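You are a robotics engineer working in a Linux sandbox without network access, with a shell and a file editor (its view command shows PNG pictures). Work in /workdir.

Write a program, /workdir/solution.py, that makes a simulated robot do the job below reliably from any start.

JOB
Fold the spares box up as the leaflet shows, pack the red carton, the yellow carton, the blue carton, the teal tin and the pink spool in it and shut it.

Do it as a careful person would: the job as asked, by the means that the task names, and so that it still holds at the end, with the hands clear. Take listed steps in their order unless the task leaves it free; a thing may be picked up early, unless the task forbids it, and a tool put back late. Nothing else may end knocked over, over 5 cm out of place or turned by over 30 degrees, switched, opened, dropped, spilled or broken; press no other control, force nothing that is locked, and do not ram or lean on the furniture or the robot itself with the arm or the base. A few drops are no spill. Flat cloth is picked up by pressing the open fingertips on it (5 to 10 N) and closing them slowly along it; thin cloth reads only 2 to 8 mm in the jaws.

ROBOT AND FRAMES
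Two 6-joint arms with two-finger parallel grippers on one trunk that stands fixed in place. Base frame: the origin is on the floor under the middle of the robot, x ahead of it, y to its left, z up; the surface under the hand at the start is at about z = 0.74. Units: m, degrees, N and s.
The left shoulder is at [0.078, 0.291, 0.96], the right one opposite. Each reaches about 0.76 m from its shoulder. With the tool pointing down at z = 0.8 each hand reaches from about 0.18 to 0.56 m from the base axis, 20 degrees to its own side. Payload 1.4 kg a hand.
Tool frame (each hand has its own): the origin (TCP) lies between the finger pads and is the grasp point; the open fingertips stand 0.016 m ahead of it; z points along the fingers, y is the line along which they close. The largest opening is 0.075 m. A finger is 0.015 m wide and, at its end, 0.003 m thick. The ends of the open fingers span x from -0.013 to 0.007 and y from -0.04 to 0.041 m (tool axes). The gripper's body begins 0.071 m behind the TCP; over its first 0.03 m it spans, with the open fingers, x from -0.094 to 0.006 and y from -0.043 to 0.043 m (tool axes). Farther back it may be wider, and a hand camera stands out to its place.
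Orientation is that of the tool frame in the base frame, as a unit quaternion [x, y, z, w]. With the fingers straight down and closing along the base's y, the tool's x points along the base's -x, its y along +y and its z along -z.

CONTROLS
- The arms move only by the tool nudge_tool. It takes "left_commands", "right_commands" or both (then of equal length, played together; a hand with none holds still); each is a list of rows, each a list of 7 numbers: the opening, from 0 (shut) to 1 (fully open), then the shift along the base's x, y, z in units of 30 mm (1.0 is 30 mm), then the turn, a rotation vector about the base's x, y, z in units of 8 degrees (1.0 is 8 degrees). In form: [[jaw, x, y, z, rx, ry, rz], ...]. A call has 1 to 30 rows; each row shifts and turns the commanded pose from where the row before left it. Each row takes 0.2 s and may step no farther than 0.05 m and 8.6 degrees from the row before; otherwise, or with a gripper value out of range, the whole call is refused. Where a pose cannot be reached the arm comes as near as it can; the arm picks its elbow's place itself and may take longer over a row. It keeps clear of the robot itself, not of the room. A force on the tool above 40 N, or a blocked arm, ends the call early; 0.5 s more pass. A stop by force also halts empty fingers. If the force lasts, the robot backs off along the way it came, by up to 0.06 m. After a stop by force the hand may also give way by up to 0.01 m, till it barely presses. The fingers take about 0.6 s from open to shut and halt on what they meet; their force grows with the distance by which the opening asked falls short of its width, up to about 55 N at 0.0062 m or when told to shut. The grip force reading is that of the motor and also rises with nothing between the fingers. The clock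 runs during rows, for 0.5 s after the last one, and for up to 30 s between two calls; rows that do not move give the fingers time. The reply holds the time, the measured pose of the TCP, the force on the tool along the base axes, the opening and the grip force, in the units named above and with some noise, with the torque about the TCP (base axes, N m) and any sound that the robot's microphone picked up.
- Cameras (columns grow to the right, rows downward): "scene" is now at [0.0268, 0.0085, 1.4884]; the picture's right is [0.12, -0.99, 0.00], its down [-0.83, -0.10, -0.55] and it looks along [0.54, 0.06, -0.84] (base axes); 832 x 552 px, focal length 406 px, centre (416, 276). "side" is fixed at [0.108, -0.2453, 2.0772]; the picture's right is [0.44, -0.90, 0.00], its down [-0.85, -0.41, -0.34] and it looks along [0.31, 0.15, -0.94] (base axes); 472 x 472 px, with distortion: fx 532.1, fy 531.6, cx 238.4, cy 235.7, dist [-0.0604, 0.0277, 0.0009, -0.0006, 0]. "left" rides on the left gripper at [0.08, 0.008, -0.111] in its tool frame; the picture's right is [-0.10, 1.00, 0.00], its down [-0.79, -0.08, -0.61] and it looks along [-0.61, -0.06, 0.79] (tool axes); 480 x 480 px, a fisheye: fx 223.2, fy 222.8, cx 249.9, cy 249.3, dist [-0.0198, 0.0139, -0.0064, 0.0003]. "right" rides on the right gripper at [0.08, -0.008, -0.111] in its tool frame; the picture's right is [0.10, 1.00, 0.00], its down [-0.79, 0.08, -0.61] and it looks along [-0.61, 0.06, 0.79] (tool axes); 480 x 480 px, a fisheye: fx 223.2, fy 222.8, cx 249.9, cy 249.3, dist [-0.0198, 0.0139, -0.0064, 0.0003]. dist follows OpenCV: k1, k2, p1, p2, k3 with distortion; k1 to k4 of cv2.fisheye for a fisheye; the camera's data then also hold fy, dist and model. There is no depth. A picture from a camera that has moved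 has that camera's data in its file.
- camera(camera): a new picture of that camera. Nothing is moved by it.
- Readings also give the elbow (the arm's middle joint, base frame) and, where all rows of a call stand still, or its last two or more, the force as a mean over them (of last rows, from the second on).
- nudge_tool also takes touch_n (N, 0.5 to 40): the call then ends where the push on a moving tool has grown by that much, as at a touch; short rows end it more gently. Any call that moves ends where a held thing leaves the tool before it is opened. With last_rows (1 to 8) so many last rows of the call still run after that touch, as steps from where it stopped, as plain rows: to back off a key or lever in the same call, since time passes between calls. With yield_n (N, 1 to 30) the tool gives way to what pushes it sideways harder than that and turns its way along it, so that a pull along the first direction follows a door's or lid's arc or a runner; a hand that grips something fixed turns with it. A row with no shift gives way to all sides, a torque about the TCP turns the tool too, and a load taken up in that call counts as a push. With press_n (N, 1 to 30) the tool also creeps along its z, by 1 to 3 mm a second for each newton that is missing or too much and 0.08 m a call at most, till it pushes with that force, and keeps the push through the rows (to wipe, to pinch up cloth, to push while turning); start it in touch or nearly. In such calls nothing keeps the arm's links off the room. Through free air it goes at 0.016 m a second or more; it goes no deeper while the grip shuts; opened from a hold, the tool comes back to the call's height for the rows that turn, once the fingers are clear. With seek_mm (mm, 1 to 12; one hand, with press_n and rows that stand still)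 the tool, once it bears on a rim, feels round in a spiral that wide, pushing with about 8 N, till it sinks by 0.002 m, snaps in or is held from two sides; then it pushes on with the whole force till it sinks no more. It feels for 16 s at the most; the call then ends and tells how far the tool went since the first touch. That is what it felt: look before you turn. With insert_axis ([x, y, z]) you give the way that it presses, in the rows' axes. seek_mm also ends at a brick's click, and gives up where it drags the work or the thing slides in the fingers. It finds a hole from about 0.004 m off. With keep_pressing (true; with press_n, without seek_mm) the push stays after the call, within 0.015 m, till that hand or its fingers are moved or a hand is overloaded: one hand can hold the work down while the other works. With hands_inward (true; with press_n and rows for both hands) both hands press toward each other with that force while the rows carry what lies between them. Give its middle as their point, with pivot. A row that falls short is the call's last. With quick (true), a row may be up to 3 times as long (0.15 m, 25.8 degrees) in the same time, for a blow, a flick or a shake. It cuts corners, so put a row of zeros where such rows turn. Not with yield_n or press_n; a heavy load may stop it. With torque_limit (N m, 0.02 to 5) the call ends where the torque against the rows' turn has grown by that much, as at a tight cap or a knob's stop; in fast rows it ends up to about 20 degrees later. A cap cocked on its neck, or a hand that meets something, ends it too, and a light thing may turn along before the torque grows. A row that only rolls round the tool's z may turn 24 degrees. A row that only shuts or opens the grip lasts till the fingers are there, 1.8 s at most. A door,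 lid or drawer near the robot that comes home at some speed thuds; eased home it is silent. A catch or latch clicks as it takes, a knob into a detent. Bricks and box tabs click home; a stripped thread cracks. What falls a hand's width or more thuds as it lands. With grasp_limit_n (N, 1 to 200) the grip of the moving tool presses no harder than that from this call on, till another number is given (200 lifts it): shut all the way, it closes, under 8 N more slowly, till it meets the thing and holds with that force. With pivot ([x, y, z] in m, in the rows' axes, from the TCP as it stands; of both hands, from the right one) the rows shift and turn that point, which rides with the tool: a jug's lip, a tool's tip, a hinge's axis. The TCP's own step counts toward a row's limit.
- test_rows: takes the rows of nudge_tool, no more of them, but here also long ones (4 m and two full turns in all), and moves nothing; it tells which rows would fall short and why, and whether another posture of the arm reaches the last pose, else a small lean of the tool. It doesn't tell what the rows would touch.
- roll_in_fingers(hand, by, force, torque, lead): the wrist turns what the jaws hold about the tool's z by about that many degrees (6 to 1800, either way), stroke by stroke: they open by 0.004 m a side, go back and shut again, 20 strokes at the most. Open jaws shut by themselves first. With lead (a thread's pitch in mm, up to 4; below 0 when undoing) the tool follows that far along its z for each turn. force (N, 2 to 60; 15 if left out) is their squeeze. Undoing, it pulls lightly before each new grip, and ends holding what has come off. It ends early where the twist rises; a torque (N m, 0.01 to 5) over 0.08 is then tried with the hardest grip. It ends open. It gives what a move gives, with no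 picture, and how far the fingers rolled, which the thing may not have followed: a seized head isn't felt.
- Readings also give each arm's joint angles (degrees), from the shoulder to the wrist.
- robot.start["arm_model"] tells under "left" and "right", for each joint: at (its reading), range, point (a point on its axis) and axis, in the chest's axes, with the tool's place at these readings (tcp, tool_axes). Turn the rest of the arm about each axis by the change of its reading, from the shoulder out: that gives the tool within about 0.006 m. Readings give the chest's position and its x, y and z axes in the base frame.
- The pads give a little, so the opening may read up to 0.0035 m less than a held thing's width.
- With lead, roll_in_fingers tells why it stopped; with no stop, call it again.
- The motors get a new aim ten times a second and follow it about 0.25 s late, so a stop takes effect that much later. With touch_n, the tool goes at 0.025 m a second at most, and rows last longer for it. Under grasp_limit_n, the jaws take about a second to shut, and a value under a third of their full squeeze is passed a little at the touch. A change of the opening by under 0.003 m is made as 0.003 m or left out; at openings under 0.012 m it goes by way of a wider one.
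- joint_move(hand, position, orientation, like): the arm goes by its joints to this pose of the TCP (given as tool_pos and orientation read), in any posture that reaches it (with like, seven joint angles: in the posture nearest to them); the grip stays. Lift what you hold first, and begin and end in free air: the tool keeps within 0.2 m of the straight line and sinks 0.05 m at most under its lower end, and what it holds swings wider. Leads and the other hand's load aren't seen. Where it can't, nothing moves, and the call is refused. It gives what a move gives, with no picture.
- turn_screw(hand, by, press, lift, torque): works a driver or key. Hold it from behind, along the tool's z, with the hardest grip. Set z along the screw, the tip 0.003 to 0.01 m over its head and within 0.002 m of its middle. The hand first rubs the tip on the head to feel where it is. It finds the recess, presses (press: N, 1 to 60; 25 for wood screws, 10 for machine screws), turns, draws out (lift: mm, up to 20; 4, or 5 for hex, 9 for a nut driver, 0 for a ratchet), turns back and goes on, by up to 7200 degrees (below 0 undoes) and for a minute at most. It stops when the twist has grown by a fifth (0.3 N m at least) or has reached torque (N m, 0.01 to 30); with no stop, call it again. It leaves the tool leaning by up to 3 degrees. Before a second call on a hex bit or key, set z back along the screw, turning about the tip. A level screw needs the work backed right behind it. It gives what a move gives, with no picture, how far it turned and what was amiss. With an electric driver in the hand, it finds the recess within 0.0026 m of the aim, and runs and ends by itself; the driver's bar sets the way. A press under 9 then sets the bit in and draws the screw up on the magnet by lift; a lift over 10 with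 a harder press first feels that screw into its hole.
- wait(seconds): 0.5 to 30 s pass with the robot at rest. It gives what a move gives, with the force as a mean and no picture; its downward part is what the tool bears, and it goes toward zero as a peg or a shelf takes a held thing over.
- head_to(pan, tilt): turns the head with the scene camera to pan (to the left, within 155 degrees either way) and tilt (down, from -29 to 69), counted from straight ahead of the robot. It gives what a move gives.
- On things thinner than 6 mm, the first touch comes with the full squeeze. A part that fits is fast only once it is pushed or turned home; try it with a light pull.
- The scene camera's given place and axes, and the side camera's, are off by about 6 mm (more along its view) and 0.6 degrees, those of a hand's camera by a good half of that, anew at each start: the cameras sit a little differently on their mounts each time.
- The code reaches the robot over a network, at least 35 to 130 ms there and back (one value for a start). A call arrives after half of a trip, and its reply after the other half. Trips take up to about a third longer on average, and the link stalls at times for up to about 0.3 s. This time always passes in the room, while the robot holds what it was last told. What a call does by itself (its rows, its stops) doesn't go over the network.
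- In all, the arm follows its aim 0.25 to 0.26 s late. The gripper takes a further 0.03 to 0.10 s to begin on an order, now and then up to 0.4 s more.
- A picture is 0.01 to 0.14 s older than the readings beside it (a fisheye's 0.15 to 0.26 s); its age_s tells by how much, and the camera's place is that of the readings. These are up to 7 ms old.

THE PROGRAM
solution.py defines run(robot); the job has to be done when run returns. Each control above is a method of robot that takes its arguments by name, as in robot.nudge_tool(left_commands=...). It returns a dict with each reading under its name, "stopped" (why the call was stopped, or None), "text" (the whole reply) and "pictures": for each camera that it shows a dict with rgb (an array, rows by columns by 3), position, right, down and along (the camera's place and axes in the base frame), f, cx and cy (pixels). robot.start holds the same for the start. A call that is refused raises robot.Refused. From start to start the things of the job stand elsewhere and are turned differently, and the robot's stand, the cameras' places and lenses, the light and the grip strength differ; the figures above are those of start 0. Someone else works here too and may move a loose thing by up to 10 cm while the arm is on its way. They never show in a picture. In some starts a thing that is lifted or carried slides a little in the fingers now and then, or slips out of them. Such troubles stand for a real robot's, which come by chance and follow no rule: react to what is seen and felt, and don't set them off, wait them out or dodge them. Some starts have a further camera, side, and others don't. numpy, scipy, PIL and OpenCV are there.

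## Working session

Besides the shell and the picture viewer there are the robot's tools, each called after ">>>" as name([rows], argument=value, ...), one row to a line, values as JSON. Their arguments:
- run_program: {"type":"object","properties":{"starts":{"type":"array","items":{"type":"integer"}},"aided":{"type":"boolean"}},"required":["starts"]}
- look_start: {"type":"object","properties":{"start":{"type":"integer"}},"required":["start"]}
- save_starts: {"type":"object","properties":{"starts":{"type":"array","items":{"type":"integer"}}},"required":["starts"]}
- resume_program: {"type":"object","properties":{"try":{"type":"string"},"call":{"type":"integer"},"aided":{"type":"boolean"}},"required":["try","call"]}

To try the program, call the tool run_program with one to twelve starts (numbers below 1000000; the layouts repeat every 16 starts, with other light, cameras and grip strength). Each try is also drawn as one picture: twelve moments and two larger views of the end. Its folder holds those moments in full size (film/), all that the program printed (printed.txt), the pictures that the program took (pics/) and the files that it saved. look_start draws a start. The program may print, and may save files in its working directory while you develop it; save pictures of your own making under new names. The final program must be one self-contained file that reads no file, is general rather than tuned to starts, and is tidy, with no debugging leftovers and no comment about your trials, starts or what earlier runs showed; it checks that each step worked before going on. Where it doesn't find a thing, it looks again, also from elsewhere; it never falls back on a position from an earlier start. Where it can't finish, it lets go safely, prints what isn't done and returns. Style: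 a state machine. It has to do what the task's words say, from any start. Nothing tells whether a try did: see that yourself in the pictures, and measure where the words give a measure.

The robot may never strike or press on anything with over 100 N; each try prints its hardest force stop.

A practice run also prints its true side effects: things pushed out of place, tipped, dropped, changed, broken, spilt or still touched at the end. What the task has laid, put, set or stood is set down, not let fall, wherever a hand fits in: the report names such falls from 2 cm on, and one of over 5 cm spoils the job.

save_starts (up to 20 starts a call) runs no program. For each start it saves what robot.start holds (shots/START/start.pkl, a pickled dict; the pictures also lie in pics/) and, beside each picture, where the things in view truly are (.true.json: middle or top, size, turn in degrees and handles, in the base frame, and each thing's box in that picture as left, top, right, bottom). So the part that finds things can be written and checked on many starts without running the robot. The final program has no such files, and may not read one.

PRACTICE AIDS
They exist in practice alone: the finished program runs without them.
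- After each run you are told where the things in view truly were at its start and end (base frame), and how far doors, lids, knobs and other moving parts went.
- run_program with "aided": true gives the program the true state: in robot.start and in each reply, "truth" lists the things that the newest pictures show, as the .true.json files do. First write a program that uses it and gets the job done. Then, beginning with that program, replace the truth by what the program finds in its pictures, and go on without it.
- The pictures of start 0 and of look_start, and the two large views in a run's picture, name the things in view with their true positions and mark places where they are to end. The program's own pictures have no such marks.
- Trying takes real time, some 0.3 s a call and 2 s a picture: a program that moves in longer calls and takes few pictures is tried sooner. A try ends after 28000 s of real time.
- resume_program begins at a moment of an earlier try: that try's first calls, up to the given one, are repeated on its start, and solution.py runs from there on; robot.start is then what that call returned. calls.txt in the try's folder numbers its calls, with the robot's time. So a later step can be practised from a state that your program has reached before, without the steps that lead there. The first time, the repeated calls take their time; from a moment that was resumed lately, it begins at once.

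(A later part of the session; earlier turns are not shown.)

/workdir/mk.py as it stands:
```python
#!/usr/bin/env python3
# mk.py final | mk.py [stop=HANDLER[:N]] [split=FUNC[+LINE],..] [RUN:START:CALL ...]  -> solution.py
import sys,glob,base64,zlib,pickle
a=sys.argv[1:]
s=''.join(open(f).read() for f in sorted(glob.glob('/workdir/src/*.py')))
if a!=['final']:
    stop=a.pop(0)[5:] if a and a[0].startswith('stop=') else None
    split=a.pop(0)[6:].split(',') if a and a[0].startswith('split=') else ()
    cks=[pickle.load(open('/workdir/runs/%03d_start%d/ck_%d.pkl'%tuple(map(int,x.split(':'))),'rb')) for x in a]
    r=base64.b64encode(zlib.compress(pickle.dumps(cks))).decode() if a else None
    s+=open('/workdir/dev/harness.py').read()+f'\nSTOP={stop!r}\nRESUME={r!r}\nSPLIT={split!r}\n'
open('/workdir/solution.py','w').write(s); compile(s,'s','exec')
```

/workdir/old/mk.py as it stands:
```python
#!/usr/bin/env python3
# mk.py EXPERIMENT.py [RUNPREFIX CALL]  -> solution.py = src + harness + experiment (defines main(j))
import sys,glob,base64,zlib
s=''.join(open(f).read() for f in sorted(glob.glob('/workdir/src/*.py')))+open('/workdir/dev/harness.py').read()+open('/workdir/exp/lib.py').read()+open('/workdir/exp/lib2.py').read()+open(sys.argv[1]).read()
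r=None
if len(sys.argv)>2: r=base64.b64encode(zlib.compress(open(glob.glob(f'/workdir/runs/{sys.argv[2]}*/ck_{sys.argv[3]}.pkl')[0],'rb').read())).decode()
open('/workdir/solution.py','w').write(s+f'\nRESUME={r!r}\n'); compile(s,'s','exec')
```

```bash
cd /workdir && grep -v plan runs/088_start3/log.txt | cut -c1-170 | sed -n 8,45p
```

```text
     . L[-2 184 36] off[0 0 0] F[0 1 1] w44.3 
     . L[-2 172 36] off[-1 5 1] F[-2 4 1] w43.9 FW=39
     . L[-2 126 63] off[1 -23 7] F[-3 4 0] w43.9 WT=4 IW=20 FW=78 FEf=88 FEn=88 Sn=86
     . L[-2 111 66] off[1 -17 5] F[-2 3 0] w43.9 IW=19 FW=84 FEf=89 FEn=89
     . L[-2 99 68] off[1 -13 3] F[-1 5 0] w43.9 FW=90 FEf=90 FEn=90
    354 roll_over+20 L[-2 89 69] off[0 -4 2] F[-3 8 2] w43.9 g0 WT=5 box=[406 -178 4]
     . L[-2 83 67] off[-1 -5 1] F[-2 9 6] w43.6 WT=14 IW=30 FW=92 FEf=108 FEn=112 Sn=85
     . L[-2 79 64] off[-1 -1 3] F[-1 7 8] w43.6 WT=15 IW=32
     . L[-2 76 61] off[0 -2 1] F[1 1 10] w43.9 WT=38 IW=33
     . L[-2 74 57] off[0 -2 -2] F[1 2 12] w32.8 WT=60 IW=31 FW=91 FEf=102 FEn=104
     . L[-2 73 53] off[0 -2 1] F[0 3 14] w21.6 WT=62 FEf=98 FEn=98
    360 roll_over+21 L[-2 74 48] off[-1 -2 5] F[-1 3 15] w21.6 g0 WT=63
    361 roll_over+23 L[-2 70 38] off[0 4 15] F[0 4 15] w21.6 g0 WT=64
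    362 roll_over+23 L[-2 70 38] off[-1 4 14] F[-1 4 17] w21.6 g0 WT=67 Sn=86
    363 roll_over+23 L[-2 70 38] off[-1 5 12] F[-1 3 20] w21.6 g0 WT=75 FEf=97 FEn=97 Sn=88
    364 roll_over+23 L[-2 70 38] off[-4 1 -20] F[0 0 11] w23.0 g5 WT=98 IW=59 FW=90 FEf=90 FEn=90 Sn=90
     . L[-2 65 28] off[-4 1 -14] F[2 2 4] w26.3 WT=97 IW=58
    366 roll_over+26 L[-2 59 14] off[-4 1 -6] F[-1 1 3] w32.4 g3 IW=54
! 367 ['stopped in row 19 (right hand): the force on the tool passed its limit at 40 N (the readings are from after the stop); the commanded pose is now the measured one'
    369 sink+4 L[-2 63 7] off[-3 -1 -2] F[3 0 7] w33.5 g6 WT=94 IW=58 box=[406 -176 4]
! 370 ['stopped in row 6 (left hand): the held thing left the tool; the commanded pose is now the measured one']
! 371 ['stopped in row 2 (left hand): the held thing left the tool; the commanded pose is now the measured one']
     . L[-2 72 8] off[-1 1 -2] F[4 -2 3] w25.6 WT=81 IW=83 box=[408 -174 4]
! 374 ['stopped in row 9 (left hand): the held thing left the tool; the commanded pose is now the measured one']
    376 roll_over+29 L[-2 85 8] off[-1 2 -2] F[5 0 1] w12.2 g7 WT=77 IW=103 box=[408 -173 4]
    377 roll_over+33 L[-2 88 8]off[0 1 -3]F[-2 3 3] R[-7 -54 15]off[-6 0 -4]F[1 0 -1] WT=79 IW=101 box=[408 -175 4]
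    378 rise+5 R[-7 -54 33] off[-11 1 -7] F[-1 1 0] w60.5 g0 
! 380 ['heard: click, click']
    380 squeeze_home+2 L[-2 88 8] off[1 -12 -3] F[1 2 8] w9.0 g50 Sf=90 box=[410 -187 4]
    381 squeeze_home+3 L[-2 88 8] off[0 -11 -5] F[-2 5 22] w9.0 g50 WT=80 IW=100 box=[411 -187 4]
    382 squeeze_home+7 L[-2 88 8] off[1 -3 0] F[0 -1 0] w30.2 g0 IW=99 box=[410 -186 4]
    383 rise+5 L[-2 88 74] off[-1 0 -4] F[0 2 -1] w30.2 g0 BEn=85 box=[409 -184 4]
# 386 look 2 262 0.94 d[4 -7 0] err[0 0 -1] FW 89(90) WT 75(80) IW 101(99) 1s
@ 386 inner_wall t=881
# END 386 t=881 cpu 5 ROLL_OVER BEn=85 BEf=85 WT=80 IW=99 FW=90 FEf=90 Sf=90 FEn=90 Sn=90 box=[409 -184 4]
```

```bash
cd /workdir && ./mk.py && cat sm
```

```text
#!/usr/bin/env python3
# sm RUN: one line per start with each attempt's outcome (estimate(truth) only where they differ)
import sys,glob,re
for d in sorted(glob.glob('/workdir/runs/%03d_*'%int(sys.argv[1]))):
    if sys.argv[2:] and d.split('start')[1] not in sys.argv[2:]: continue
    out=[]
    for l in open(d+'/log.txt'):
        w=l.split()
        if l.startswith('#') and w[2:3]==['look']:
            a=re.findall(r'(\w+) (-?\d+)\((\S+)\)',l); out.append(','.join(n+e+(f'({t})' if t!='nan' and abs(int(e)-int(t))>4 else '') for n,e,t in a[:1 if a[0][0][0]=='S' else 3]))
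        elif 'TROUBLE' in l or 'CRASH' in l: out.append('<<'+l[10:].strip()[:50]+'..'+l.strip()[-32:]+'>>')
        elif l.startswith('!') and 'left the tool' not in l: out.append('!'+w[1]+('click' if 'click' in l else l[l.index('['):][:70] if 'heard' in l or 'force' in l else ''))
        elif l.startswith('=') and (m:=re.search(r'([\d.]+)/(\d+)',l)):
            out.append('~'*('moved' in l)+(w[2][0].upper() if 'pack' in w[1] else '')+(f'{{{w[1]} f{m[2]}}}' if int(m[2])>3 else ''))
        elif 'END' in l: out.append(' '.join(w[1:7]))
    print(d.split('start')[1]+':',re.sub(' +',' ',' '.join(out)))
```

>>> run_program(starts=[3,12,13,24,25,26,27,30,36,38,39,21], aided=true)

```text
start 3: the program ran to its end; ended at 1588 s after 686 calls; force stops 0; side effects: none; picture: runs/089_start3/film.png
truly, at the start (base frame, m): spares box middle [0.398, -0.147, 0.741], turned 167.0 degrees; red carton middle [0.271, 0.109, 0.751], turned -90.0 degrees; spares box inside top [0.398, -0.149, 0.743], turned 167.0 degrees; yellow carton middle [0.364, 0.141, 0.751], turned -80.0 degrees; blue carton middle [0.513, 0.09, 0.751], turned -108.0 degrees; teal tin middle [0.359, 0.225, 0.751], turned -117.0 degrees; pink spool middle [0.44, 0.189, 0.748], turned -122.0 degrees; spares box right side middle [0.275, -0.118, 0.741], turned to 0.0 degrees (shut 90.0, open 0.0); spares box inner wall middle [0.438, 0.019, 0.741], turned to 0.0 degrees (shut 90.0, open 0.0); spares box right front ear middle [0.303, -0.004, 0.741], turned to -0.0 degrees (shut 90.0, open 0.0); spares box wall top middle [0.432, -0.007, 0.741], turned to -0.0 degrees (shut 90.0, open 0.0); spares box right back ear middle [0.249, -0.231, 0.741], turned to 0.0 degrees (shut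 90.0, open 0.0); spares box front wall middle [0.425, -0.034, 0.741], turned to -0.0 degrees (shut 90.0, open 0.0); spares box back wall middle [0.371, -0.26, 0.741], turned to -0.0 degrees (shut 90.0, open 0.0); spares box right lid wing middle [0.231, -0.345, 0.741], turned to 0.0 degrees (shut 90.0, open 0.0); spares box left front ear middle [0.548, -0.062, 0.741], turned to -0.0 degrees (shut 90.0, open 0.0)
truly, at the end (base frame, m): spares box middle [0.379, -0.086, 0.741], turned -170.0 degrees; red carton middle [0.379, -0.054, 0.754], turned -81.0 degrees; yellow carton middle [0.317, -0.066, 0.754], turned -80.0 degrees; blue carton middle [0.432, -0.046, 0.754], turned -80.0 degrees; teal tin middle [0.345, -0.138, 0.754], turned -163.0 degrees; pink spool middle [0.422, -0.122, 0.751], turned -158.0 degrees; spares box right back ear middle [0.322, -0.187, 0.766], turned to 89.5 degrees (shut 90.0, open 0.0)
truly, parts that move: spares box right side turns from 90 (shut) to 0 (open) degrees: 0 at the start, 0 to 161.3 on the way, 89.5 at the end; spares box inner wall turns from 90 (shut) to 0 (open) degrees: 0 at the start, 0 to 99.1 on the way, 89.9 at the end; spares box right front ear turns from 90 (shut) to 0 (open) degrees: -0 at the start, -78.9 to 154.8 on the way, 89.6 at the end; spares box wall top turns from 90 (shut) to 0 (open) degrees: -0 at the start, -0.2 to 98.5 on the way, 89.2 at the end; spares box right back ear turns from 90 (shut) to 0 (open) degrees: 0 at the start, -78.9 to 160.4 on the way, 89.5 at the end; spares box front wall turns from 90 (shut) to 0 (open) degrees: -0 at the start, -2 to 90.5 on the way, 89.4 at the end; spares box back wall turns from 90 (shut) to 0 (open) degrees: -0 at the start, -0.7 to 90.5 on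 the way, 89.1 at the end; spares box right lid wing turns from 90 (shut) to 0 (open) degrees: 0 at the start, -0.1 to 158 on the way, 87.9 at the end
The box is folded, packed and shut.

start 12: the program ran to its end; ended at 2007 s after 817 calls; force stops 0; side effects: none; picture: runs/089_start12/film.png
truly, at the start (base frame, m): spares box middle [0.499, -0.279, 0.741], turned 164.0 degrees; red carton middle [0.364, -0.008, 0.751], turned -109.0 degrees; spares box inside top [0.499, -0.28, 0.743], turned 164.0 degrees; yellow carton middle [0.509, 0.046, 0.751], turned -110.0 degrees; blue carton middle [0.609, -0.011, 0.751], turned -81.0 degrees; teal tin middle [0.421, 0.096, 0.751], turned -119.0 degrees; pink spool middle [0.546, 0.124, 0.748], turned -99.0 degrees; spares box right side middle [0.378, -0.245, 0.741], turned to 0.0 degrees (shut 90.0, open 0.0); spares box right front ear middle [0.409, -0.131, 0.741], turned to -0.0 degrees (shut 90.0, open 0.0); spares box right back ear middle [0.347, -0.356, 0.741], turned to 0.0 degrees (shut 90.0, open 0.0); spares box front wall middle [0.53, -0.167, 0.741], turned to -0.0 degrees (shut 90.0, open 0.0); spares box wall top middle [0.538, -0.14, 0.741], turned to -0.0 degrees (shut 90.0, open 0.0); spares box inner wall middle [0.545, -0.113, 0.741], turned to 0.0 degrees (shut 90.0, open 0.0); spares box back wall middle [0.468, -0.391, 0.741], turned to -0.0 degrees (shut 90.0, open 0.0); spares box right lid wing middle [0.325, -0.469, 0.741], turned to 0.0 degrees (shut 90.0, open 0.0); spares box left side middle [0.621, -0.313, 0.741], turned to 0.0 degrees (shut 90.0, open 0.0)
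truly, at the end (base frame, m): spares box middle [0.364, -0.158, 0.741], turned 176.0 degrees; red carton middle [0.366, -0.125, 0.754], turned -93.0 degrees; spares box inside top [0.364, -0.159, 0.743], turned 176.0 degrees; yellow carton middle [0.306, -0.122, 0.754], turned 87.0 degrees; blue carton middle [0.427, -0.126, 0.754], turned -96.0 degrees; teal tin middle [0.32, -0.197, 0.754], turned -162.0 degrees; pink spool middle [0.505, 0.077, 0.748], turned -101.0 degrees; spares box lid flap middle [0.346, -0.434, 0.873], turned to 74.8 degrees (shut 90.0, open 0.0); spares box right lid wing middle [0.253, -0.353, 0.826], turned to 87.3 degrees (shut 90.0, open 0.0); spares box lid middle [0.351, -0.367, 0.808], turned to 7.5 degrees (shut 90.0, open 0.0); spares box left lid wing middle [0.449, -0.366, 0.826], turned to 85.1 degrees (shut 90.0, open 0.0); spares box right back ear middle [0.284, -0.243, 0.766], turned to 86.3 degrees (shut 90.0, open 0.0); spares box back wall middle [0.357, -0.271, 0.752], turned to 24.6 degrees (shut 90.0, open 0.0); spares box left back ear middle [0.432, -0.252, 0.766], turned to 85.5 degrees (shut 90.0, open 0.0)
truly, parts that move: spares box right side turns from 90 (shut) to 0 (open) degrees: 0 at the start, 0 to 161.4 on the way, 90.2 at the end; spares box right front ear turns from 90 (shut) to 0 (open) degrees: -0 at the start, -78.9 to 156.1 on the way, 89.6 at the end; spares box right back ear turns from 90 (shut) to 0 (open) degrees: 0 at the start, -78.9 to 162 on the way, 86.3 at the end; spares box front wall turns from 90 (shut) to 0 (open) degrees: -0 at the start, -1.8 to 90.5 on the way, 89.4 at the end; spares box wall top turns from 90 (shut) to 0 (open) degrees: -0 at the start, -0.1 to 98.4 on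 the way, 90.7 at the end; spares box inner wall turns from 90 (shut) to 0 (open) degrees: 0 at the start, 0 to 110.4 on the way, 88.5 at the end; spares box back wall turns from 90 (shut) to 0 (open) degrees: -0 at the start, -1.6 to 53.4 on the way, 24.6 at the end; spares box right lid wing turns from 90 (shut) to 0 (open) degrees: 0 at the start, -0.1 to 157.9 on the way, 87.3 at the end
Trouble while packing the spares: the blue carton doesn't go down into its place
Trouble while packing the spares: the blue carton doesn't go down into its place
Trouble while packing the spares: the blue carton doesn't go down into its place
Trouble while packing the spares: the blue carton doesn't go down into its place
Trouble while packing the spares: the blue carton doesn't go down into its place
Trouble while packing the spares: the pink spool isn't where it was seen

start 13: the program ran to its end; ended at 1792 s after 745 calls; force stops 0; side effects: none; picture: runs/089_start13/film.png
truly, at the start (base frame, m): spares box middle [0.452, -0.198, 0.741], turned 168.0 degrees; red carton middle [0.317, 0.13, 0.751], turned -77.0 degrees; spares box inside top [0.451, -0.2, 0.743], turned 168.0 degrees; yellow carton middle [0.456, 0.123, 0.751], turned -89.0 degrees; blue carton middle [0.563, 0.09, 0.751], turned -109.0 degrees; teal tin middle [0.412, 0.198, 0.751], turned -73.0 degrees; pink spool middle [0.49, 0.212, 0.748], turned -100.0 degrees; spares box right front ear middle [0.353, -0.057, 0.741], turned to -0.0 degrees (shut 90.0, open 0.0); spares box right side middle [0.328, -0.172, 0.741], turned to 0.0 degrees (shut 90.0, open 0.0); spares box front wall middle [0.476, -0.084, 0.741], turned to -0.0 degrees (shut 90.0, open 0.0); spares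 box wall top middle [0.482, -0.057, 0.741], turned to -0.0 degrees (shut 90.0, open 0.0); spares box right back ear middle [0.305, -0.285, 0.741], turned to 0.0 degrees (shut 90.0, open 0.0); spares box inner wall middle [0.487, -0.03, 0.741], turned to 0.0 degrees (shut 90.0, open 0.0); spares box back wall middle [0.428, -0.312, 0.741], turned to -0.0 degrees (shut 90.0, open 0.0); spares box left front ear middle [0.599, -0.109, 0.741], turned to -0.0 degrees (shut 90.0, open 0.0); spares box left side middle [0.575, -0.224, 0.741], turned to 0.0 degrees (shut 90.0, open 0.0)
truly, at the end (base frame, m): spares box middle [0.387, -0.091, 0.741], turned -175.0 degrees; red carton middle [0.388, -0.059, 0.754], turned -86.0 degrees; yellow carton middle [0.328, -0.064, 0.754], turned -85.0 degrees; blue carton middle [0.447, -0.057, 0.754], turned 95.0 degrees; teal tin middle [0.351, -0.139, 0.754], turned -123.0 degrees; pink spool middle [0.427, -0.13, 0.751], turned -147.0 degrees
truly, parts that move: spares box right front ear turns from 90 (shut) to 0 (open) degrees: -0 at the start, -78.9 to 155.6 on the way, 89.6 at the end; spares box right side turns from 90 (shut) to 0 (open) degrees: 0 at the start, 0 to 161.2 on the way, 89.4 at the end; spares box front wall turns from 90 (shut) to 0 (open) degrees: -0 at the start, -1.8 to 90.5 on the way, 89.4 at the end; spares box wall top turns from 90 (shut) to 0 (open) degrees: -0 at the start, -0.3 to 97.7 on the way, 88.1 at the end; spares box right back ear turns from 90 (shut) to 0 (open) degrees: 0 at the start, -78.9 to 161.3 on the way, 89.6 at the end; spares box inner wall turns from 90 (shut) to 0 (open) degrees: 0 at the start, 0 to 110.1 on the way, 91.1 at the end; spares box back wall turns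 from 90 (shut) to 0 (open) degrees: -0 at the start, -0.9 to 90.5 on the way, 89.7 at the end; spares box left front ear turns from 90 (shut) to 0 (open) degrees: -0 at the start, -56.6 to 159.1 on the way, 89.6 at the end
The box is folded, packed and shut.

start 24: the program ran to its end; ended at 1507 s after 631 calls; force stops 0; side effects: none; picture: runs/089_start24/film.png
truly, at the start (base frame, m): spares box middle [0.494, -0.167, 0.741], turned 166.0 degrees; red carton middle [0.358, 0.141, 0.751], turned -77.0 degrees; spares box inside top [0.494, -0.169, 0.743], turned 166.0 degrees; yellow carton middle [0.459, 0.153, 0.751], turned -86.0 degrees; blue carton middle [0.556, 0.129, 0.751], turned -61.0 degrees; teal tin middle [0.435, 0.221, 0.751], turned -83.0 degrees; pink spool middle [0.554, 0.216, 0.748], turned -97.0 degrees; spares box right side middle [0.372, -0.137, 0.741], turned to 0.0 degrees (shut 90.0, open 0.0); spares box right front ear middle [0.4, -0.023, 0.741], turned to -0.0 degrees (shut 90.0, open 0.0); spares box right back ear middle [0.345, -0.25, 0.741], turned to 0.0 degrees (shut 90.0, open 0.0); spares box front wall middle [0.522, -0.054, 0.741], turned to -0.0 degrees (shut 90.0, open 0.0); spares box inner wall middle [0.535, -0.001, 0.741], turned to 0.0 degrees (shut 90.0, open 0.0); spares box wall top middle [0.529, -0.027, 0.741], turned to -0.0 degrees (shut 90.0, open 0.0); spares box back wall middle [0.467, -0.28, 0.741], turned to -0.0 degrees (shut 90.0, open 0.0); spares box right lid wing middle [0.327, -0.364, 0.741], turned to 0.0 degrees (shut 90.0, open 0.0); spares box lid middle [0.441, -0.388, 0.741], turned to 0.0 degrees (shut 90.0, open 0.0)
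truly, at the end (base frame, m): spares box middle [0.445, -0.054, 0.741], turned -167.0 degrees; red carton middle [0.444, -0.029, 0.754], turned -81.0 degrees; spares box inside top [0.445, -0.056, 0.743], turned -167.0 degrees; yellow carton middle [0.382, -0.034, 0.754], turned -77.0 degrees; blue carton middle [0.497, -0.008, 0.754], turned -76.0 degrees; teal tin middle [0.416, -0.105, 0.754], turned -132.0 degrees; pink spool middle [0.621, 0.186, 0.748], turned -98.0 degrees; spares box right lid wing middle [0.397, -0.276, 0.822], turned to 86.8 degrees (shut 90.0, open 0.0); spares box lid flap middle [0.51, -0.328, 0.867], turned to 74.3 degrees (shut 90.0, open 0.0); spares box lid middle [0.494, -0.26, 0.804], turned to 6.9 degrees (shut 90.0, open 0.0)
truly, parts that move: spares box right side turns from 90 (shut) to 0 (open) degrees: 0 at the start, 0 to 161.5 on the way, 90.6 at the end; spares box right front ear turns from 90 (shut) to 0 (open) degrees: -0 at the start, -78.9 to 156.3 on the way, 89.6 at the end; spares box right back ear turns from 90 (shut) to 0 (open) degrees: 0 at the start, -78.9 to 161.8 on the way, 86 at the end; spares box front wall turns from 90 (shut) to 0 (open) degrees: -0 at the start, -0.9 to 90.5 on the way, 89.4 at the end; spares box inner wall turns from 90 (shut) to 0 (open) degrees: 0 at the start, 0 to 109.7 on the way, 90.7 at the end; spares box wall top turns from 90 (shut) to 0 (open) degrees: -0 at the start, -0.3 to 98.3 on the way, 88.4 at the end; spares box back wall turns from 90 (shut) to 0 (open) degrees: -0 at the start, -0.2 to 37.4 on the way, 23 at the end; spares box right lid wing turns from 90 (shut) to 0 (open) degrees: 0 at the start, 0 to 157.9 on the way, 86.8 at the end
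Trouble while packing the spares: the pink spool isn't where it was seen

start 25: the program ran to its end; ended at 2061 s after 843 calls; force stops 1, the hardest at 40 N; side effects: none; picture: runs/089_start25/film.png
truly, at the start (base frame, m): spares box middle [0.452, -0.171, 0.741], turned 169.0 degrees; red carton middle [0.33, 0.105, 0.751], turned -77.0 degrees; spares box inside top [0.452, -0.173, 0.743], turned 169.0 degrees; yellow carton middle [0.48, 0.12, 0.751], turned -77.0 degrees; blue carton middle [0.57, 0.095, 0.751], turned -86.0 degrees; teal tin middle [0.419, 0.197, 0.751], turned -60.0 degrees; pink spool middle [0.508, 0.221, 0.748], turned -94.0 degrees; spares box right side middle [0.328, -0.147, 0.741], turned to 0.0 degrees (shut 90.0, open 0.0); spares box right front ear middle [0.35, -0.032, 0.741], turned to -0.0 degrees (shut 90.0, open 0.0); spares box right back ear middle [0.307, -0.261, 0.741], turned to 0.0 degrees (shut 90.0, open 0.0); spares box front wall middle [0.474, -0.057, 0.741], turned to -0.0 degrees (shut 90.0, open 0.0); spares box back wall middle [0.43, -0.285, 0.741], turned to -0.0 degrees (shut 90.0, open 0.0); spares box inner wall middle [0.484, -0.003, 0.741], turned to 0.0 degrees (shut 90.0, open 0.0); spares box wall top middle [0.479, -0.03, 0.741], turned to -0.0 degrees (shut 90.0, open 0.0); spares box right lid wing middle [0.295, -0.376, 0.741], turned to 0.0 degrees (shut 90.0, open 0.0); spares box lid middle [0.409, -0.394, 0.741], turned to 0.0 degrees (shut 90.0, open 0.0)
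truly, at the end (base frame, m): spares box middle [0.393, -0.143, 0.741], turned -173.0 degrees; red carton middle [0.388, -0.112, 0.754], turned -82.0 degrees; spares box inside top [0.393, -0.145, 0.743], turned -173.0 degrees; yellow carton middle [0.331, -0.118, 0.754], turned -82.0 degrees; blue carton middle [0.448, -0.102, 0.754], turned -82.0 degrees; teal tin middle [0.356, -0.188, 0.754], turned -98.0 degrees; pink spool middle [0.433, -0.181, 0.751], turned -116.0 degrees; spares box right back ear middle [0.331, -0.24, 0.766], turned to 89.4 degrees (shut 90.0, open 0.0); spares box back wall middle [0.405, -0.235, 0.766], turned to 87.5 degrees (shut 90.0, open 0.0)
truly, parts that move: spares box right side turns from 90 (shut) to 0 (open) degrees: 0 at the start, 0 to 160.8 on the way, 89.9 at the end; spares box right front ear turns from 90 (shut) to 0 (open) degrees: -0 at the start, -77.9 to 155.3 on the way, 89.6 at the end; spares box right back ear turns from 90 (shut) to 0 (open) degrees: 0 at the start, -77.9 to 160.7 on the way, 89.4 at the end; spares box front wall turns from 90 (shut) to 0 (open) degrees: -0 at the start, -1.3 to 91.6 on the way, 89.4 at the end; spares box back wall turns from 90 (shut) to 0 (open) degrees: -0 at the start, -0.9 to 90.5 on the way, 87.5 at the end; spares box inner wall turns from 90 (shut) to 0 (open) degrees: 0 at the start, 0 to 110.1 on the way, 93.2 at the end; spares box wall top turns from 90 (shut) to 0 (open) degrees: -0 at the start, -0.4 to 97.4 on the way, 85.9 at the end; spares box right lid wing turns from 90 (shut) to 0 (open) degrees: 0 at the start, -0.8 to 157.3 on the way, 87.9 at the end
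Trouble while rolling the inner wall over: stopped in row 20 (left hand): the force on the tool passed its limit at 40 N (the readings are from after the stop); the commanded pose is now the measured one
The box is folded, packed and shut.

start 26: the program ran to its end; ended at 1551 s after 620 calls; force stops 0; side effects: none; picture: runs/089_start26/film.png
truly, at the start (base frame, m): spares box middle [0.389, -0.111, 0.741], turned 166.0 degrees; red carton middle [0.27, 0.18, 0.751], turned -78.0 degrees; spares box inside top [0.389, -0.113, 0.743], turned 166.0 degrees; yellow carton middle [0.358, 0.161, 0.751], turned -92.0 degrees; blue carton middle [0.455, 0.184, 0.751], turned -76.0 degrees; teal tin middle [0.292, 0.279, 0.751], turned -118.0 degrees; pink spool middle [0.375, 0.255, 0.748], turned -81.0 degrees; spares box right side middle [0.267, -0.08, 0.741], turned to 0.0 degrees (shut 90.0, open 0.0); spares box right front ear middle [0.296, 0.034, 0.741], turned to -0.0 degrees (shut 90.0, open 0.0); spares box front wall middle [0.418, 0.001, 0.741], turned to -0.0 degrees (shut 90.0, open 0.0); spares box wall top middle [0.425, 0.028, 0.741], turned to -0.0 degrees (shut 90.0, open 0.0); spares box right back ear middle [0.239, -0.193, 0.741], turned to 0.0 degrees (shut 90.0, open 0.0); spares box inner wall middle [0.431, 0.055, 0.741], turned to 0.0 degrees (shut 90.0, open 0.0); spares box back wall middle [0.361, -0.224, 0.741], turned to -0.0 degrees (shut 90.0, open 0.0); spares box left side middle [0.511, -0.142, 0.741], turned to 0.0 degrees (shut 90.0, open 0.0); spares box left front ear middle [0.54, -0.028, 0.741], turned to -0.0 degrees (shut 90.0, open 0.0)
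truly, at the end (base frame, m): spares box middle [0.356, -0.116, 0.741], turned -169.0 degrees; red carton middle [0.355, -0.085, 0.754], turned -81.0 degrees; spares box inside top [0.357, -0.117, 0.743], turned -169.0 degrees; yellow carton middle [0.293, -0.093, 0.754], turned -79.0 degrees; blue carton middle [0.408, -0.07, 0.754], turned -79.0 degrees; teal tin middle [0.33, 0.317, 0.751], turned -117.0 degrees; pink spool middle [0.375, 0.255, 0.748], turned -81.0 degrees; spares box lid flap middle [0.411, -0.391, 0.867], turned to 75.2 degrees (shut 90.0, open 0.0); spares box right lid wing middle [0.3, -0.336, 0.822], turned to 86.7 degrees (shut 90.0, open 0.0); spares box lid middle [0.398, -0.323, 0.804], turned to 7.4 degrees (shut 90.0, open 0.0); spares box right back ear middle [0.301, -0.219, 0.766], turned to 85.8 degrees (shut 90.0, open 0.0); spares box left lid wing middle [0.493, -0.297, 0.822], turned to 85.1 degrees (shut 90.0, open 0.0); spares box back wall middle [0.379, -0.228, 0.751], turned to 22.8 degrees (shut 90.0, open 0.0)
truly, parts that move: spares box right side turns from 90 (shut) to 0 (open) degrees: 0 at the start, 0 to 161 on the way, 89.2 at the end; spares box right front ear turns from 90 (shut) to 0 (open) degrees: -0 at the start, -78.5 to 155.8 on the way, 89.6 at the end; spares box front wall turns from 90 (shut) to 0 (open) degrees: -0 at the start, -1.3 to 90.6 on the way, 89.4 at the end; spares box wall top turns from 90 (shut) to 0 (open) degrees: -0 at the start, -0.4 to 98.4 on the way, 89.5 at the end; spares box right back ear turns from 90 (shut) to 0 (open) degrees: 0 at the start, -78.4 to 159.1 on the way, 85.8 at the end; spares box inner wall turns from 90 (shut) to 0 (open) degrees: 0 at the start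, 0 to 110.5 on the way, 89.7 at the end; spares box back wall turns from 90 (shut) to 0 (open) degrees: -0 at the start, -0.9 to 48 on the way, 22.8 at the end; spares box left side turns from 90 (shut) to 0 (open) degrees: 0 at the start, 0 to 161 on the way, 89.1 at the end
Trouble while packing the spares: the teal tin isn't where it was seen

start 27: the program ran to its end; ended at 1704 s after 718 calls; force stops 0; side effects: none; picture: runs/089_start27/film.png
truly, at the start (base frame, m): spares box middle [0.44, -0.161, 0.741], turned -179.0 degrees; red carton middle [0.283, 0.11, 0.751], turned -91.0 degrees; spares box inside top [0.44, -0.162, 0.743], turned -179.0 degrees; yellow carton middle [0.372, 0.091, 0.751], turned -105.0 degrees; blue carton middle [0.527, 0.086, 0.751], turned -97.0 degrees; teal tin middle [0.365, 0.165, 0.751], turned -97.0 degrees; pink spool middle [0.477, 0.172, 0.748], turned -100.0 degrees; spares box right side middle [0.313, -0.163, 0.741], turned to 0.0 degrees (shut 90.0, open 0.0); spares box right front ear middle [0.311, -0.046, 0.741], turned to -0.0 degrees (shut 90.0, open 0.0); spares box right back ear middle [0.316, -0.279, 0.741], turned to 0.0 degrees (shut 90.0, open 0.0); spares box front wall middle [0.437, -0.044, 0.741], turned to -0.0 degrees (shut 90.0, open 0.0); spares box wall top middle [0.437, -0.017, 0.741], turned to -0.0 degrees (shut 90.0, open 0.0); spares box back wall middle [0.442, -0.277, 0.741], turned to -0.0 degrees (shut 90.0, open 0.0); spares box inner wall middle [0.436, 0.011, 0.741], turned to 0.0 degrees (shut 90.0, open 0.0); spares box right lid wing middle [0.328, -0.393, 0.741], turned to 0.0 degrees (shut 90.0, open 0.0); spares box left side middle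 [0.566, -0.158, 0.741], turned to 0.0 degrees (shut 90.0, open 0.0)
truly, at the end (base frame, m): spares box middle [0.395, -0.116, 0.741], turned 178.0 degrees; red carton middle [0.397, -0.082, 0.754], turned -92.0 degrees; spares box inside top [0.395, -0.118, 0.743], turned 178.0 degrees; yellow carton middle [0.338, -0.083, 0.754], turned 88.0 degrees; blue carton middle [0.457, -0.086, 0.754], turned -90.0 degrees; teal tin middle [0.352, -0.155, 0.754], turned -143.0 degrees; pink spool middle [0.43, -0.159, 0.751], turned -130.0 degrees; spares box right back ear middle [0.319, -0.202, 0.766], turned to 89.6 degrees (shut 90.0, open 0.0); spares box back wall middle [0.392, -0.208, 0.766], turned to 89.6 degrees (shut 90.0, open 0.0)
truly, parts that move: spares box right side turns from 90 (shut) to 0 (open) degrees: 0 at the start, 0 to 161.5 on the way, 90.5 at the end; spares box right front ear turns from 90 (shut) to 0 (open) degrees: -0 at the start, -78.9 to 158.7 on the way, 89.6 at the end; spares box right back ear turns from 90 (shut) to 0 (open) degrees: 0 at the start, -78.9 to 160.4 on the way, 89.6 at the end; spares box front wall turns from 90 (shut) to 0 (open) degrees: -0 at the start, -0.9 to 90.6 on the way, 89.4 at the end; spares box wall top turns from 90 (shut) to 0 (open) degrees: -0 at the start, -0.3 to 98.3 on the way, 87.8 at the end; spares box back wall turns from 90 (shut) to 0 (open) degrees: -0 at the start, -1.4 to 90.5 on the way, 89.6 at the end; spares box inner wall turns from 90 (shut) to 0 (open) degrees: 0 at the start, 0 to 110 on the way, 91.4 at the end; spares box right lid wing turns from 90 (shut) to 0 (open) degrees: 0 at the start, 0 to 158.4 on the way, 88.2 at the end
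The box is folded, packed and shut.

start 30: the program ran to its end; ended at 1839 s after 750 calls; force stops 1, the hardest at 40 N; side effects: none; picture: runs/089_start30/film.png
truly, at the start (base frame, m): spares box middle [0.348, -0.234, 0.741], turned 179.0 degrees; red carton middle [0.229, 0.063, 0.751], turned -99.0 degrees; spares box inside top [0.348, -0.235, 0.743], turned 179.0 degrees; yellow carton middle [0.339, 0.069, 0.751], turned -97.0 degrees; blue carton middle [0.427, 0.086, 0.751], turned -105.0 degrees; teal tin middle [0.272, 0.161, 0.751], turned -117.0 degrees; pink spool middle [0.36, 0.175, 0.748], turned -87.0 degrees; spares box front wall middle [0.351, -0.118, 0.741], turned to -0.0 degrees (shut 90.0, open 0.0); spares box wall top middle [0.352, -0.09, 0.741], turned to -0.0 degrees (shut 90.0, open 0.0); spares box inner wall middle [0.353, -0.062, 0.741], turned to 0.0 degrees (shut 90.0, open 0.0); spares box right front ear middle [0.225, -0.113, 0.741], turned to -0.0 degrees (shut 90.0, open 0.0); spares box left front ear middle [0.477, -0.12, 0.741], turned to -0.0 degrees (shut 90.0, open 0.0); spares box right side middle [0.222, -0.231, 0.741], turned to 0.0 degrees (shut 90.0, open 0.0); spares box left side middle [0.474, -0.237, 0.741], turned to 0.0 degrees (shut 90.0, open 0.0); spares box back wall middle [0.345, -0.35, 0.741], turned to -0.0 degrees (shut 90.0, open 0.0); spares box right back ear middle [0.219, -0.346, 0.741], turned to 0.0 degrees (shut 90.0, open 0.0)
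truly, at the end (base frame, m): spares box middle [0.407, -0.255, 0.742], turned 171.0 degrees; red carton middle [0.229, 0.063, 0.751], turned -99.0 degrees; spares box inside top [0.407, -0.257, 0.743], turned 171.0 degrees; yellow carton middle [0.339, 0.069, 0.751], turned -97.0 degrees; blue carton middle [0.427, 0.086, 0.751], turned -105.0 degrees; teal tin middle [0.272, 0.161, 0.751], turned -117.0 degrees; pink spool middle [0.36, 0.175, 0.748], turned -87.0 degrees; spares box right lid wing middle [0.257, -0.465, 0.742], turned to 0.0 degrees (shut 90.0, open 0.0); spares box lid flap middle [0.356, -0.585, 0.742], turned to 0.0 degrees (shut 90.0, open 0.0); spares box lid middle [0.373, -0.48, 0.741], turned to 0.0 degrees (shut 90.0, open 0.0); spares box right back ear middle [0.32, -0.334, 0.767], turned to 84.8 degrees (shut 90.0, open 0.0); spares box back wall middle [0.39, -0.37, 0.741], turned to -0.0 degrees (shut 90.0, open 0.0); spares box left lid wing middle [0.487, -0.501, 0.742], turned to 0.0 degrees (shut 90.0, open 0.0); spares box left back ear middle [0.471, -0.358, 0.77], turned to 83.9 degrees (shut 90.0, open 0.0); spares box right side middle [0.307, -0.24, 0.766], turned to 88.8 degrees (shut 90.0, open 0.0)
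truly, parts that move: spares box front wall turns from 90 (shut) to 0 (open) degrees: -0 at the start, -3.1 to 91.6 on the way, 52.3 at the end; spares box wall top turns from 90 (shut) to 0 (open) degrees: -0 at the start, -0.4 to 13.1 on the way, 1.4 at the end; spares box inner wall turns from 90 (shut) to 0 (open) degrees: 0 at the start, 0 to 37.3 on the way, 15.8 at the end; spares box right front ear turns from 90 (shut) to 0 (open) degrees: -0 at the start, -78.1 to 156.5 on the way, 87.9 at the end; spares box left front ear turns from 90 (shut) to 0 (open) degrees: -0 at the start, -77.5 to 153.2 on the way, 83.6 at the end; spares box right side turns from 90 (shut) to 0 (open) degrees: 0 at the start, 0 to 160.9 on the way, 88.8 at the end; spares box left side turns from 90 (shut) to 0 (open) degrees: 0 at the start, 0 to 160.8 on the way, 81 at the end; spares box back wall turns from 90 (shut) to 0 (open) degrees: -0 at the start, -0.6 to 0.7 on the way, -0 at the end
Trouble while rolling the inner wall over: stopped in row 5 (left hand): the force on the tool passed its limit at 40 N (the readings are from after the stop); the commanded pose is now the measured one
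Not done: rolling the inner wall over, locking the tabs, raising the lid, folding the wings, folding the flap, packing the spares, shutting the lid

start 36: the program ran to its end; ended at 1541 s after 619 calls; force stops 0; side effects: none; picture: runs/089_start36/film.png
truly, at the start (base frame, m): spares box middle [0.488, -0.106, 0.741], turned -176.0 degrees; red carton middle [0.311, 0.168, 0.751], turned -63.0 degrees; spares box inside top [0.488, -0.108, 0.743], turned -176.0 degrees; yellow carton middle [0.435, 0.168, 0.751], turned -76.0 degrees; blue carton middle [0.58, 0.209, 0.751], turned -82.0 degrees; teal tin middle [0.385, 0.277, 0.751], turned -98.0 degrees; pink spool middle [0.479, 0.255, 0.748], turned -82.0 degrees; spares box right front ear middle [0.355, 0.004, 0.741], turned to -0.0 degrees (shut 90.0, open 0.0); spares box right side middle [0.362, -0.114, 0.741], turned to 0.0 degrees (shut 90.0, open 0.0); spares box right back ear middle [0.37, -0.229, 0.741], turned to 0.0 degrees (shut 90.0, open 0.0); spares box front wall middle [0.481, 0.01, 0.741], turned to -0.0 degrees (shut 90.0, open 0.0); spares box wall top middle [0.479, 0.038, 0.741], turned to -0.0 degrees (shut 90.0, open 0.0); spares box inner wall middle [0.478, 0.065, 0.741], turned to 0.0 degrees (shut 90.0, open 0.0); spares box back wall middle [0.495, -0.222, 0.741], turned to -0.0 degrees (shut 90.0, open 0.0); spares box right lid wing middle [0.386, -0.343, 0.741], turned to 0.0 degrees (shut 90.0, open 0.0); spares box left front ear middle [0.607, 0.019, 0.741], turned to -0.0 degrees (shut 90.0, open 0.0)
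truly, at the end (base frame, m): spares box middle [0.39, -0.162, 0.741], turned 174.0 degrees; red carton middle [0.394, -0.123, 0.754], turned -93.0 degrees; spares box inside top [0.39, -0.163, 0.743], turned 174.0 degrees; yellow carton middle [0.406, 0.223, 0.751], turned -76.0 degrees; blue carton middle [0.58, 0.209, 0.751], turned -82.0 degrees; teal tin middle [0.385, 0.277, 0.751], turned -98.0 degrees; pink spool middle [0.479, 0.255, 0.748], turned -82.0 degrees; spares box lid flap middle [0.359, -0.444, 0.863], turned to 74.8 degrees (shut 90.0, open 0.0); spares box right lid wing middle [0.27, -0.356, 0.82], turned to 88.1 degrees (shut 90.0, open 0.0); spares box lid middle [0.367, -0.373, 0.802], turned to 6.3 degrees (shut 90.0, open 0.0); spares box left lid wing middle [0.465, -0.378, 0.82], turned to 85.3 degrees (shut 90.0, open 0.0); spares box right back ear middle [0.306, -0.243, 0.766], turned to 85.6 degrees (shut 90.0, open 0.0); spares box back wall middle [0.377, -0.275, 0.751], turned to 22.5 degrees (shut 90.0, open 0.0); spares box left back ear middle [0.454, -0.259, 0.766], turned to 85.8 degrees (shut 90.0, open 0.0)
truly, parts that move: spares box right front ear turns from 90 (shut) to 0 (open) degrees: -0 at the start, -78.9 to 156.4 on the way, 89.6 at the end; spares box right side turns from 90 (shut) to 0 (open) degrees: 0 at the start, 0 to 161.3 on the way, 89.9 at the end; spares box right back ear turns from 90 (shut) to 0 (open) degrees: 0 at the start, -74.7 to 159.9 on the way, 85.6 at the end; spares box front wall turns from 90 (shut) to 0 (open) degrees: -0 at the start, -0.7 to 113.6 on the way, 89.4 at the end; spares box wall top turns from 90 (shut) to 0 (open) degrees: -0 at the start, -0.4 to 97.9 on the way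, 89 at the end; spares box inner wall turns from 90 (shut) to 0 (open) degrees: 0 at the start, 0 to 110.2 on the way, 90.2 at the end; spares box back wall turns from 90 (shut) to 0 (open) degrees: -0 at the start, -0.6 to 42.7 on the way, 22.5 at the end; spares box right lid wing turns from 90 (shut) to 0 (open) degrees: 0 at the start, -0.7 to 158.2 on the way, 88.1 at the end
Trouble while packing the spares: the yellow carton isn't where it was seen

start 38: the program ran to its end; ended at 1470 s after 578 calls; force stops 0; side effects: none; picture: runs/089_start38/film.png
truly, at the start (base frame, m): spares box middle [0.451, -0.1, 0.741], turned 170.0 degrees; red carton middle [0.325, 0.161, 0.751], turned -89.0 degrees; spares box inside top [0.45, -0.102, 0.743], turned 170.0 degrees; yellow carton middle [0.414, 0.178, 0.751], turned -103.0 degrees; blue carton middle [0.528, 0.202, 0.751], turned -96.0 degrees; teal tin middle [0.364, 0.268, 0.751], turned -99.0 degrees; pink spool middle [0.458, 0.275, 0.748], turned -93.0 degrees; spares box right side middle [0.326, -0.078, 0.741], turned to 0.0 degrees (shut 90.0, open 0.0); spares box right front ear middle [0.347, 0.037, 0.741], turned to -0.0 degrees (shut 90.0, open 0.0); spares box right back ear middle [0.306, -0.192, 0.741], turned to 0.0 degrees (shut 90.0, open 0.0); spares box front wall middle [0.471, 0.014, 0.741], turned to -0.0 degrees (shut 90.0, open 0.0); spares box wall top middle [0.476, 0.042, 0.741], turned to -0.0 degrees (shut 90.0, open 0.0); spares box back wall middle [0.43, -0.215, 0.741], turned to -0.0 degrees (shut 90.0, open 0.0); spares box inner wall middle [0.481, 0.069, 0.741], turned to 0.0 degrees (shut 90.0, open 0.0); spares box right lid wing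 middle [0.296, -0.307, 0.741], turned to 0.0 degrees (shut 90.0, open 0.0); spares box lid middle [0.411, -0.324, 0.741], turned to 0.0 degrees (shut 90.0, open 0.0)
truly, at the end (base frame, m): spares box middle [0.404, -0.163, 0.741], turned 174.0 degrees; red carton middle [0.325, 0.161, 0.751], turned -89.0 degrees; spares box inside top [0.403, -0.164, 0.743], turned 174.0 degrees; yellow carton middle [0.414, 0.178, 0.751], turned -103.0 degrees; blue carton middle [0.528, 0.202, 0.751], turned -96.0 degrees; teal tin middle [0.364, 0.268, 0.751], turned -99.0 degrees; pink spool middle [0.458, 0.275, 0.748], turned -93.0 degrees; spares box lid flap middle [0.372, -0.444, 0.864], turned to 74.8 degrees (shut 90.0, open 0.0); spares box right lid wing middle [0.284, -0.357, 0.82], turned to 88.2 degrees (shut 90.0, open 0.0); spares box lid middle [0.38, -0.374, 0.802], turned to 7.2 degrees (shut 90.0, open 0.0); spares box left lid wing middle [0.479, -0.378, 0.82], turned to 85.4 degrees (shut 90.0, open 0.0); spares box right back ear middle [0.32, -0.244, 0.766], turned to 85.6 degrees (shut 90.0, open 0.0); spares box back wall middle [0.391, -0.276, 0.751], turned to 22.0 degrees (shut 90.0, open 0.0); spares box left back ear middle [0.467, -0.26, 0.766], turned to 86.3 degrees (shut 90.0, open 0.0)
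truly, parts that move: spares box right side turns from 90 (shut) to 0 (open) degrees: 0 at the start, 0 to 161.3 on the way, 90.2 at the end; spares box right front ear turns from 90 (shut) to 0 (open) degrees: -0 at the start, -78.9 to 155.2 on the way, 89.6 at the end; spares box right back ear turns from 90 (shut) to 0 (open) degrees: 0 at the start, -78.9 to 159.4 on the way, 85.6 at the end; spares box front wall turns from 90 (shut) to 0 (open) degrees: -0 at the start, -2.7 to 90.5 on the way, 89.4 at the end; spares box wall top turns from 90 (shut) to 0 (open) degrees: -0 at the start, -0.3 to 98.3 on the way, 90.1 at the end; spares box back wall turns from 90 (shut) to 0 (open) degrees: -0 at the start, -0.7 to 41.6 on the way, 22 at the end; spares box inner wall turns from 90 (shut) to 0 (open) degrees: 0 at the start, 0 to 108 on the way, 89.1 at the end; spares box right lid wing turns from 90 (shut) to 0 (open) degrees: 0 at the start, -0.1 to 157.3 on the way, 88.2 at the end
Trouble while packing the spares: the red carton isn't where it was seen

start 39: the program ran to its end; ended at 2766 s after 1104 calls; force stops 0; side effects: none; picture: runs/089_start39/film.png
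truly, at the start (base frame, m): spares box middle [0.334, -0.203, 0.741], turned 167.0 degrees; red carton middle [0.244, 0.022, 0.751], turned -124.0 degrees; spares box inside top [0.333, -0.204, 0.743], turned 167.0 degrees; yellow carton middle [0.354, 0.028, 0.751], turned -74.0 degrees; blue carton middle [0.465, 0.059, 0.751], turned -90.0 degrees; teal tin middle [0.328, 0.123, 0.751], turned -79.0 degrees; pink spool middle [0.402, 0.114, 0.748], turned -91.0 degrees; spares box back wall middle [0.308, -0.316, 0.741], turned to -0.0 degrees (shut 90.0, open 0.0); spares box right side middle [0.211, -0.175, 0.741], turned to 0.0 degrees (shut 90.0, open 0.0); spares box left side middle [0.457, -0.23, 0.741], turned to 0.0 degrees (shut 90.0, open 0.0); spares box front wall middle [0.359, -0.089, 0.741], turned to -0.0 degrees (shut 90.0, open 0.0); spares box right back ear middle [0.185, -0.288, 0.741], turned to 0.0 degrees (shut 90.0, open 0.0); spares box left back ear middle [0.431, -0.343, 0.741], turned to 0.0 degrees (shut 90.0, open 0.0); spares box wall top middle [0.366, -0.062, 0.741], turned to -0.0 degrees (shut 90.0, open 0.0); spares box inner wall middle [0.372, -0.035, 0.741], turned to -0.0 degrees (shut 90.0, open 0.0); spares box right front ear middle [0.237, -0.06, 0.741], turned to -0.0 degrees (shut 90.0, open 0.0)
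truly, at the end (base frame, m): spares box middle [0.388, -0.071, 0.741], turned 173.0 degrees; red carton middle [0.397, -0.041, 0.754], turned -98.0 degrees; spares box inside top [0.388, -0.072, 0.743], turned 173.0 degrees; yellow carton middle [0.335, -0.03, 0.754], turned -97.0 degrees; blue carton middle [0.453, -0.043, 0.754], turned -95.0 degrees; teal tin middle [0.342, -0.11, 0.754], turned -122.0 degrees; pink spool middle [0.421, -0.114, 0.751], turned -128.0 degrees
truly, parts that move: spares box back wall turns from 90 (shut) to 0 (open) degrees: -0 at the start, -1.8 to 90.5 on the way, 89.8 at the end; spares box right side turns from 90 (shut) to 0 (open) degrees: 0 at the start, 0 to 160.9 on the way, 90.6 at the end; spares box left side turns from 90 (shut) to 0 (open) degrees: 0 at the start, 0 to 160.2 on the way, 89.2 at the end; spares box front wall turns from 90 (shut) to 0 (open) degrees: -0 at the start, -2.2 to 91.6 on the way, 89.4 at the end; spares box right back ear turns from 90 (shut) to 0 (open) degrees: 0 at the start, -77.9 to 162 on the way, 89.6 at the end; spares box left back ear turns from 90 (shut) to 0 (open) degrees: 0 at the start, -74.1 to 155.7 on the way, 89.6 at the end; spares box wall top turns from 90 (shut) to 0 (open) degrees: -0 at the start, -0.3 to 98.1 on the way, 85.8 at the end; spares box inner wall turns from 90 (shut) to 0 (open) degrees: -0 at the start, -0 to 110.6 on the way, 93.4 at the end
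Trouble while rolling the inner wall over: the box doesn't look as it should
Trouble while rolling the inner wall over: the box doesn't look as it should
Trouble while rolling the inner wall over: the box has been moved
The box is folded, packed and shut.

start 21: the program ran to its end; ended at 2336 s after 947 calls; force stops 0; side effects: none; picture: runs/089_start21/film.png
truly, at the start (base frame, m): spares box middle [0.452, -0.274, 0.741], turned 175.0 degrees; red carton middle [0.325, 0.064, 0.751], turned -63.0 degrees; spares box inside top [0.452, -0.276, 0.743], turned 175.0 degrees; yellow carton middle [0.418, 0.035, 0.751], turned -88.0 degrees; blue carton middle [0.536, 0.047, 0.751], turned -92.0 degrees; teal tin middle [0.414, 0.126, 0.751], turned -110.0 degrees; pink spool middle [0.499, 0.175, 0.748], turned -85.0 degrees; spares box right side middle [0.326, -0.263, 0.741], turned to 0.0 degrees (shut 90.0, open 0.0); spares box right front ear middle [0.337, -0.146, 0.741], turned to -0.0 degrees (shut 90.0, open 0.0); spares box front wall middle [0.462, -0.158, 0.741], turned to -0.0 degrees (shut 90.0, open 0.0); spares box wall top middle [0.465, -0.131, 0.741], turned to -0.0 degrees (shut 90.0, open 0.0); spares box right back ear middle [0.316, -0.379, 0.741], turned to 0.0 degrees (shut 90.0, open 0.0); spares box inner wall middle [0.467, -0.103, 0.741], turned to -0.0 degrees (shut 90.0, open 0.0); spares box back wall middle [0.442, -0.39, 0.741], turned to -0.0 degrees (shut 90.0, open 0.0); spares box left side middle [0.578, -0.285, 0.741], turned to 0.0 degrees (shut 90.0, open 0.0); spares box left front ear middle [0.588, -0.168, 0.741], turned to -0.0 degrees (shut 90.0, open 0.0)
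truly, at the end (base frame, m): spares box middle [0.368, -0.083, 0.741], turned 156.0 degrees; red carton middle [0.389, -0.061, 0.754], turned -118.0 degrees; spares box inside top [0.367, -0.085, 0.743], turned 156.0 degrees; yellow carton middle [0.329, -0.03, 0.754], turned -114.0 degrees; blue carton middle [0.437, -0.081, 0.754], turned -113.0 degrees; teal tin middle [0.311, -0.106, 0.754], turned -179.0 degrees; pink spool middle [0.384, -0.136, 0.751], turned -159.0 degrees
truly, parts that move: spares box right side turns from 90 (shut) to 0 (open) degrees: 0 at the start, 0 to 161.3 on the way, 90 at the end; spares box right front ear turns from 90 (shut) to 0 (open) degrees: -0 at the start, -78.9 to 156.8 on the way, 89.6 at the end; spares box front wall turns from 90 (shut) to 0 (open) degrees: -0 at the start, -1.4 to 90.5 on the way, 89.4 at the end; spares box wall top turns from 90 (shut) to 0 (open) degrees: -0 at the start, -0.3 to 97.9 on the way, 86.6 at the end; spares box right back ear turns from 90 (shut) to 0 (open) degrees: 0 at the start, -78.9 to 161.8 on the way, 89.5 at the end; spares box inner wall turns from 90 (shut) to 0 (open) degrees: -0 at the start, -0 to 111.2 on the way, 92.6 at the end; spares box back wall turns from 90 (shut) to 0 (open) degrees: -0 at the start, -0.7 to 90.6 on the way, 88.1 at the end; spares box left side turns from 90 (shut) to 0 (open) degrees: 0 at the start, -0.1 to 161.1 on the way, 89.1 at the end
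Trouble while raising the sides: the finger hasn't got under the card
Trouble while raising the sides: the finger hasn't got under the card
Trouble while raising the sides: the finger hasn't got under the card
Trouble while raising the sides: the finger hasn't got under the card
Trouble while shutting the lid: the wings don't go into the box
The box is folded, packed and shut.
```

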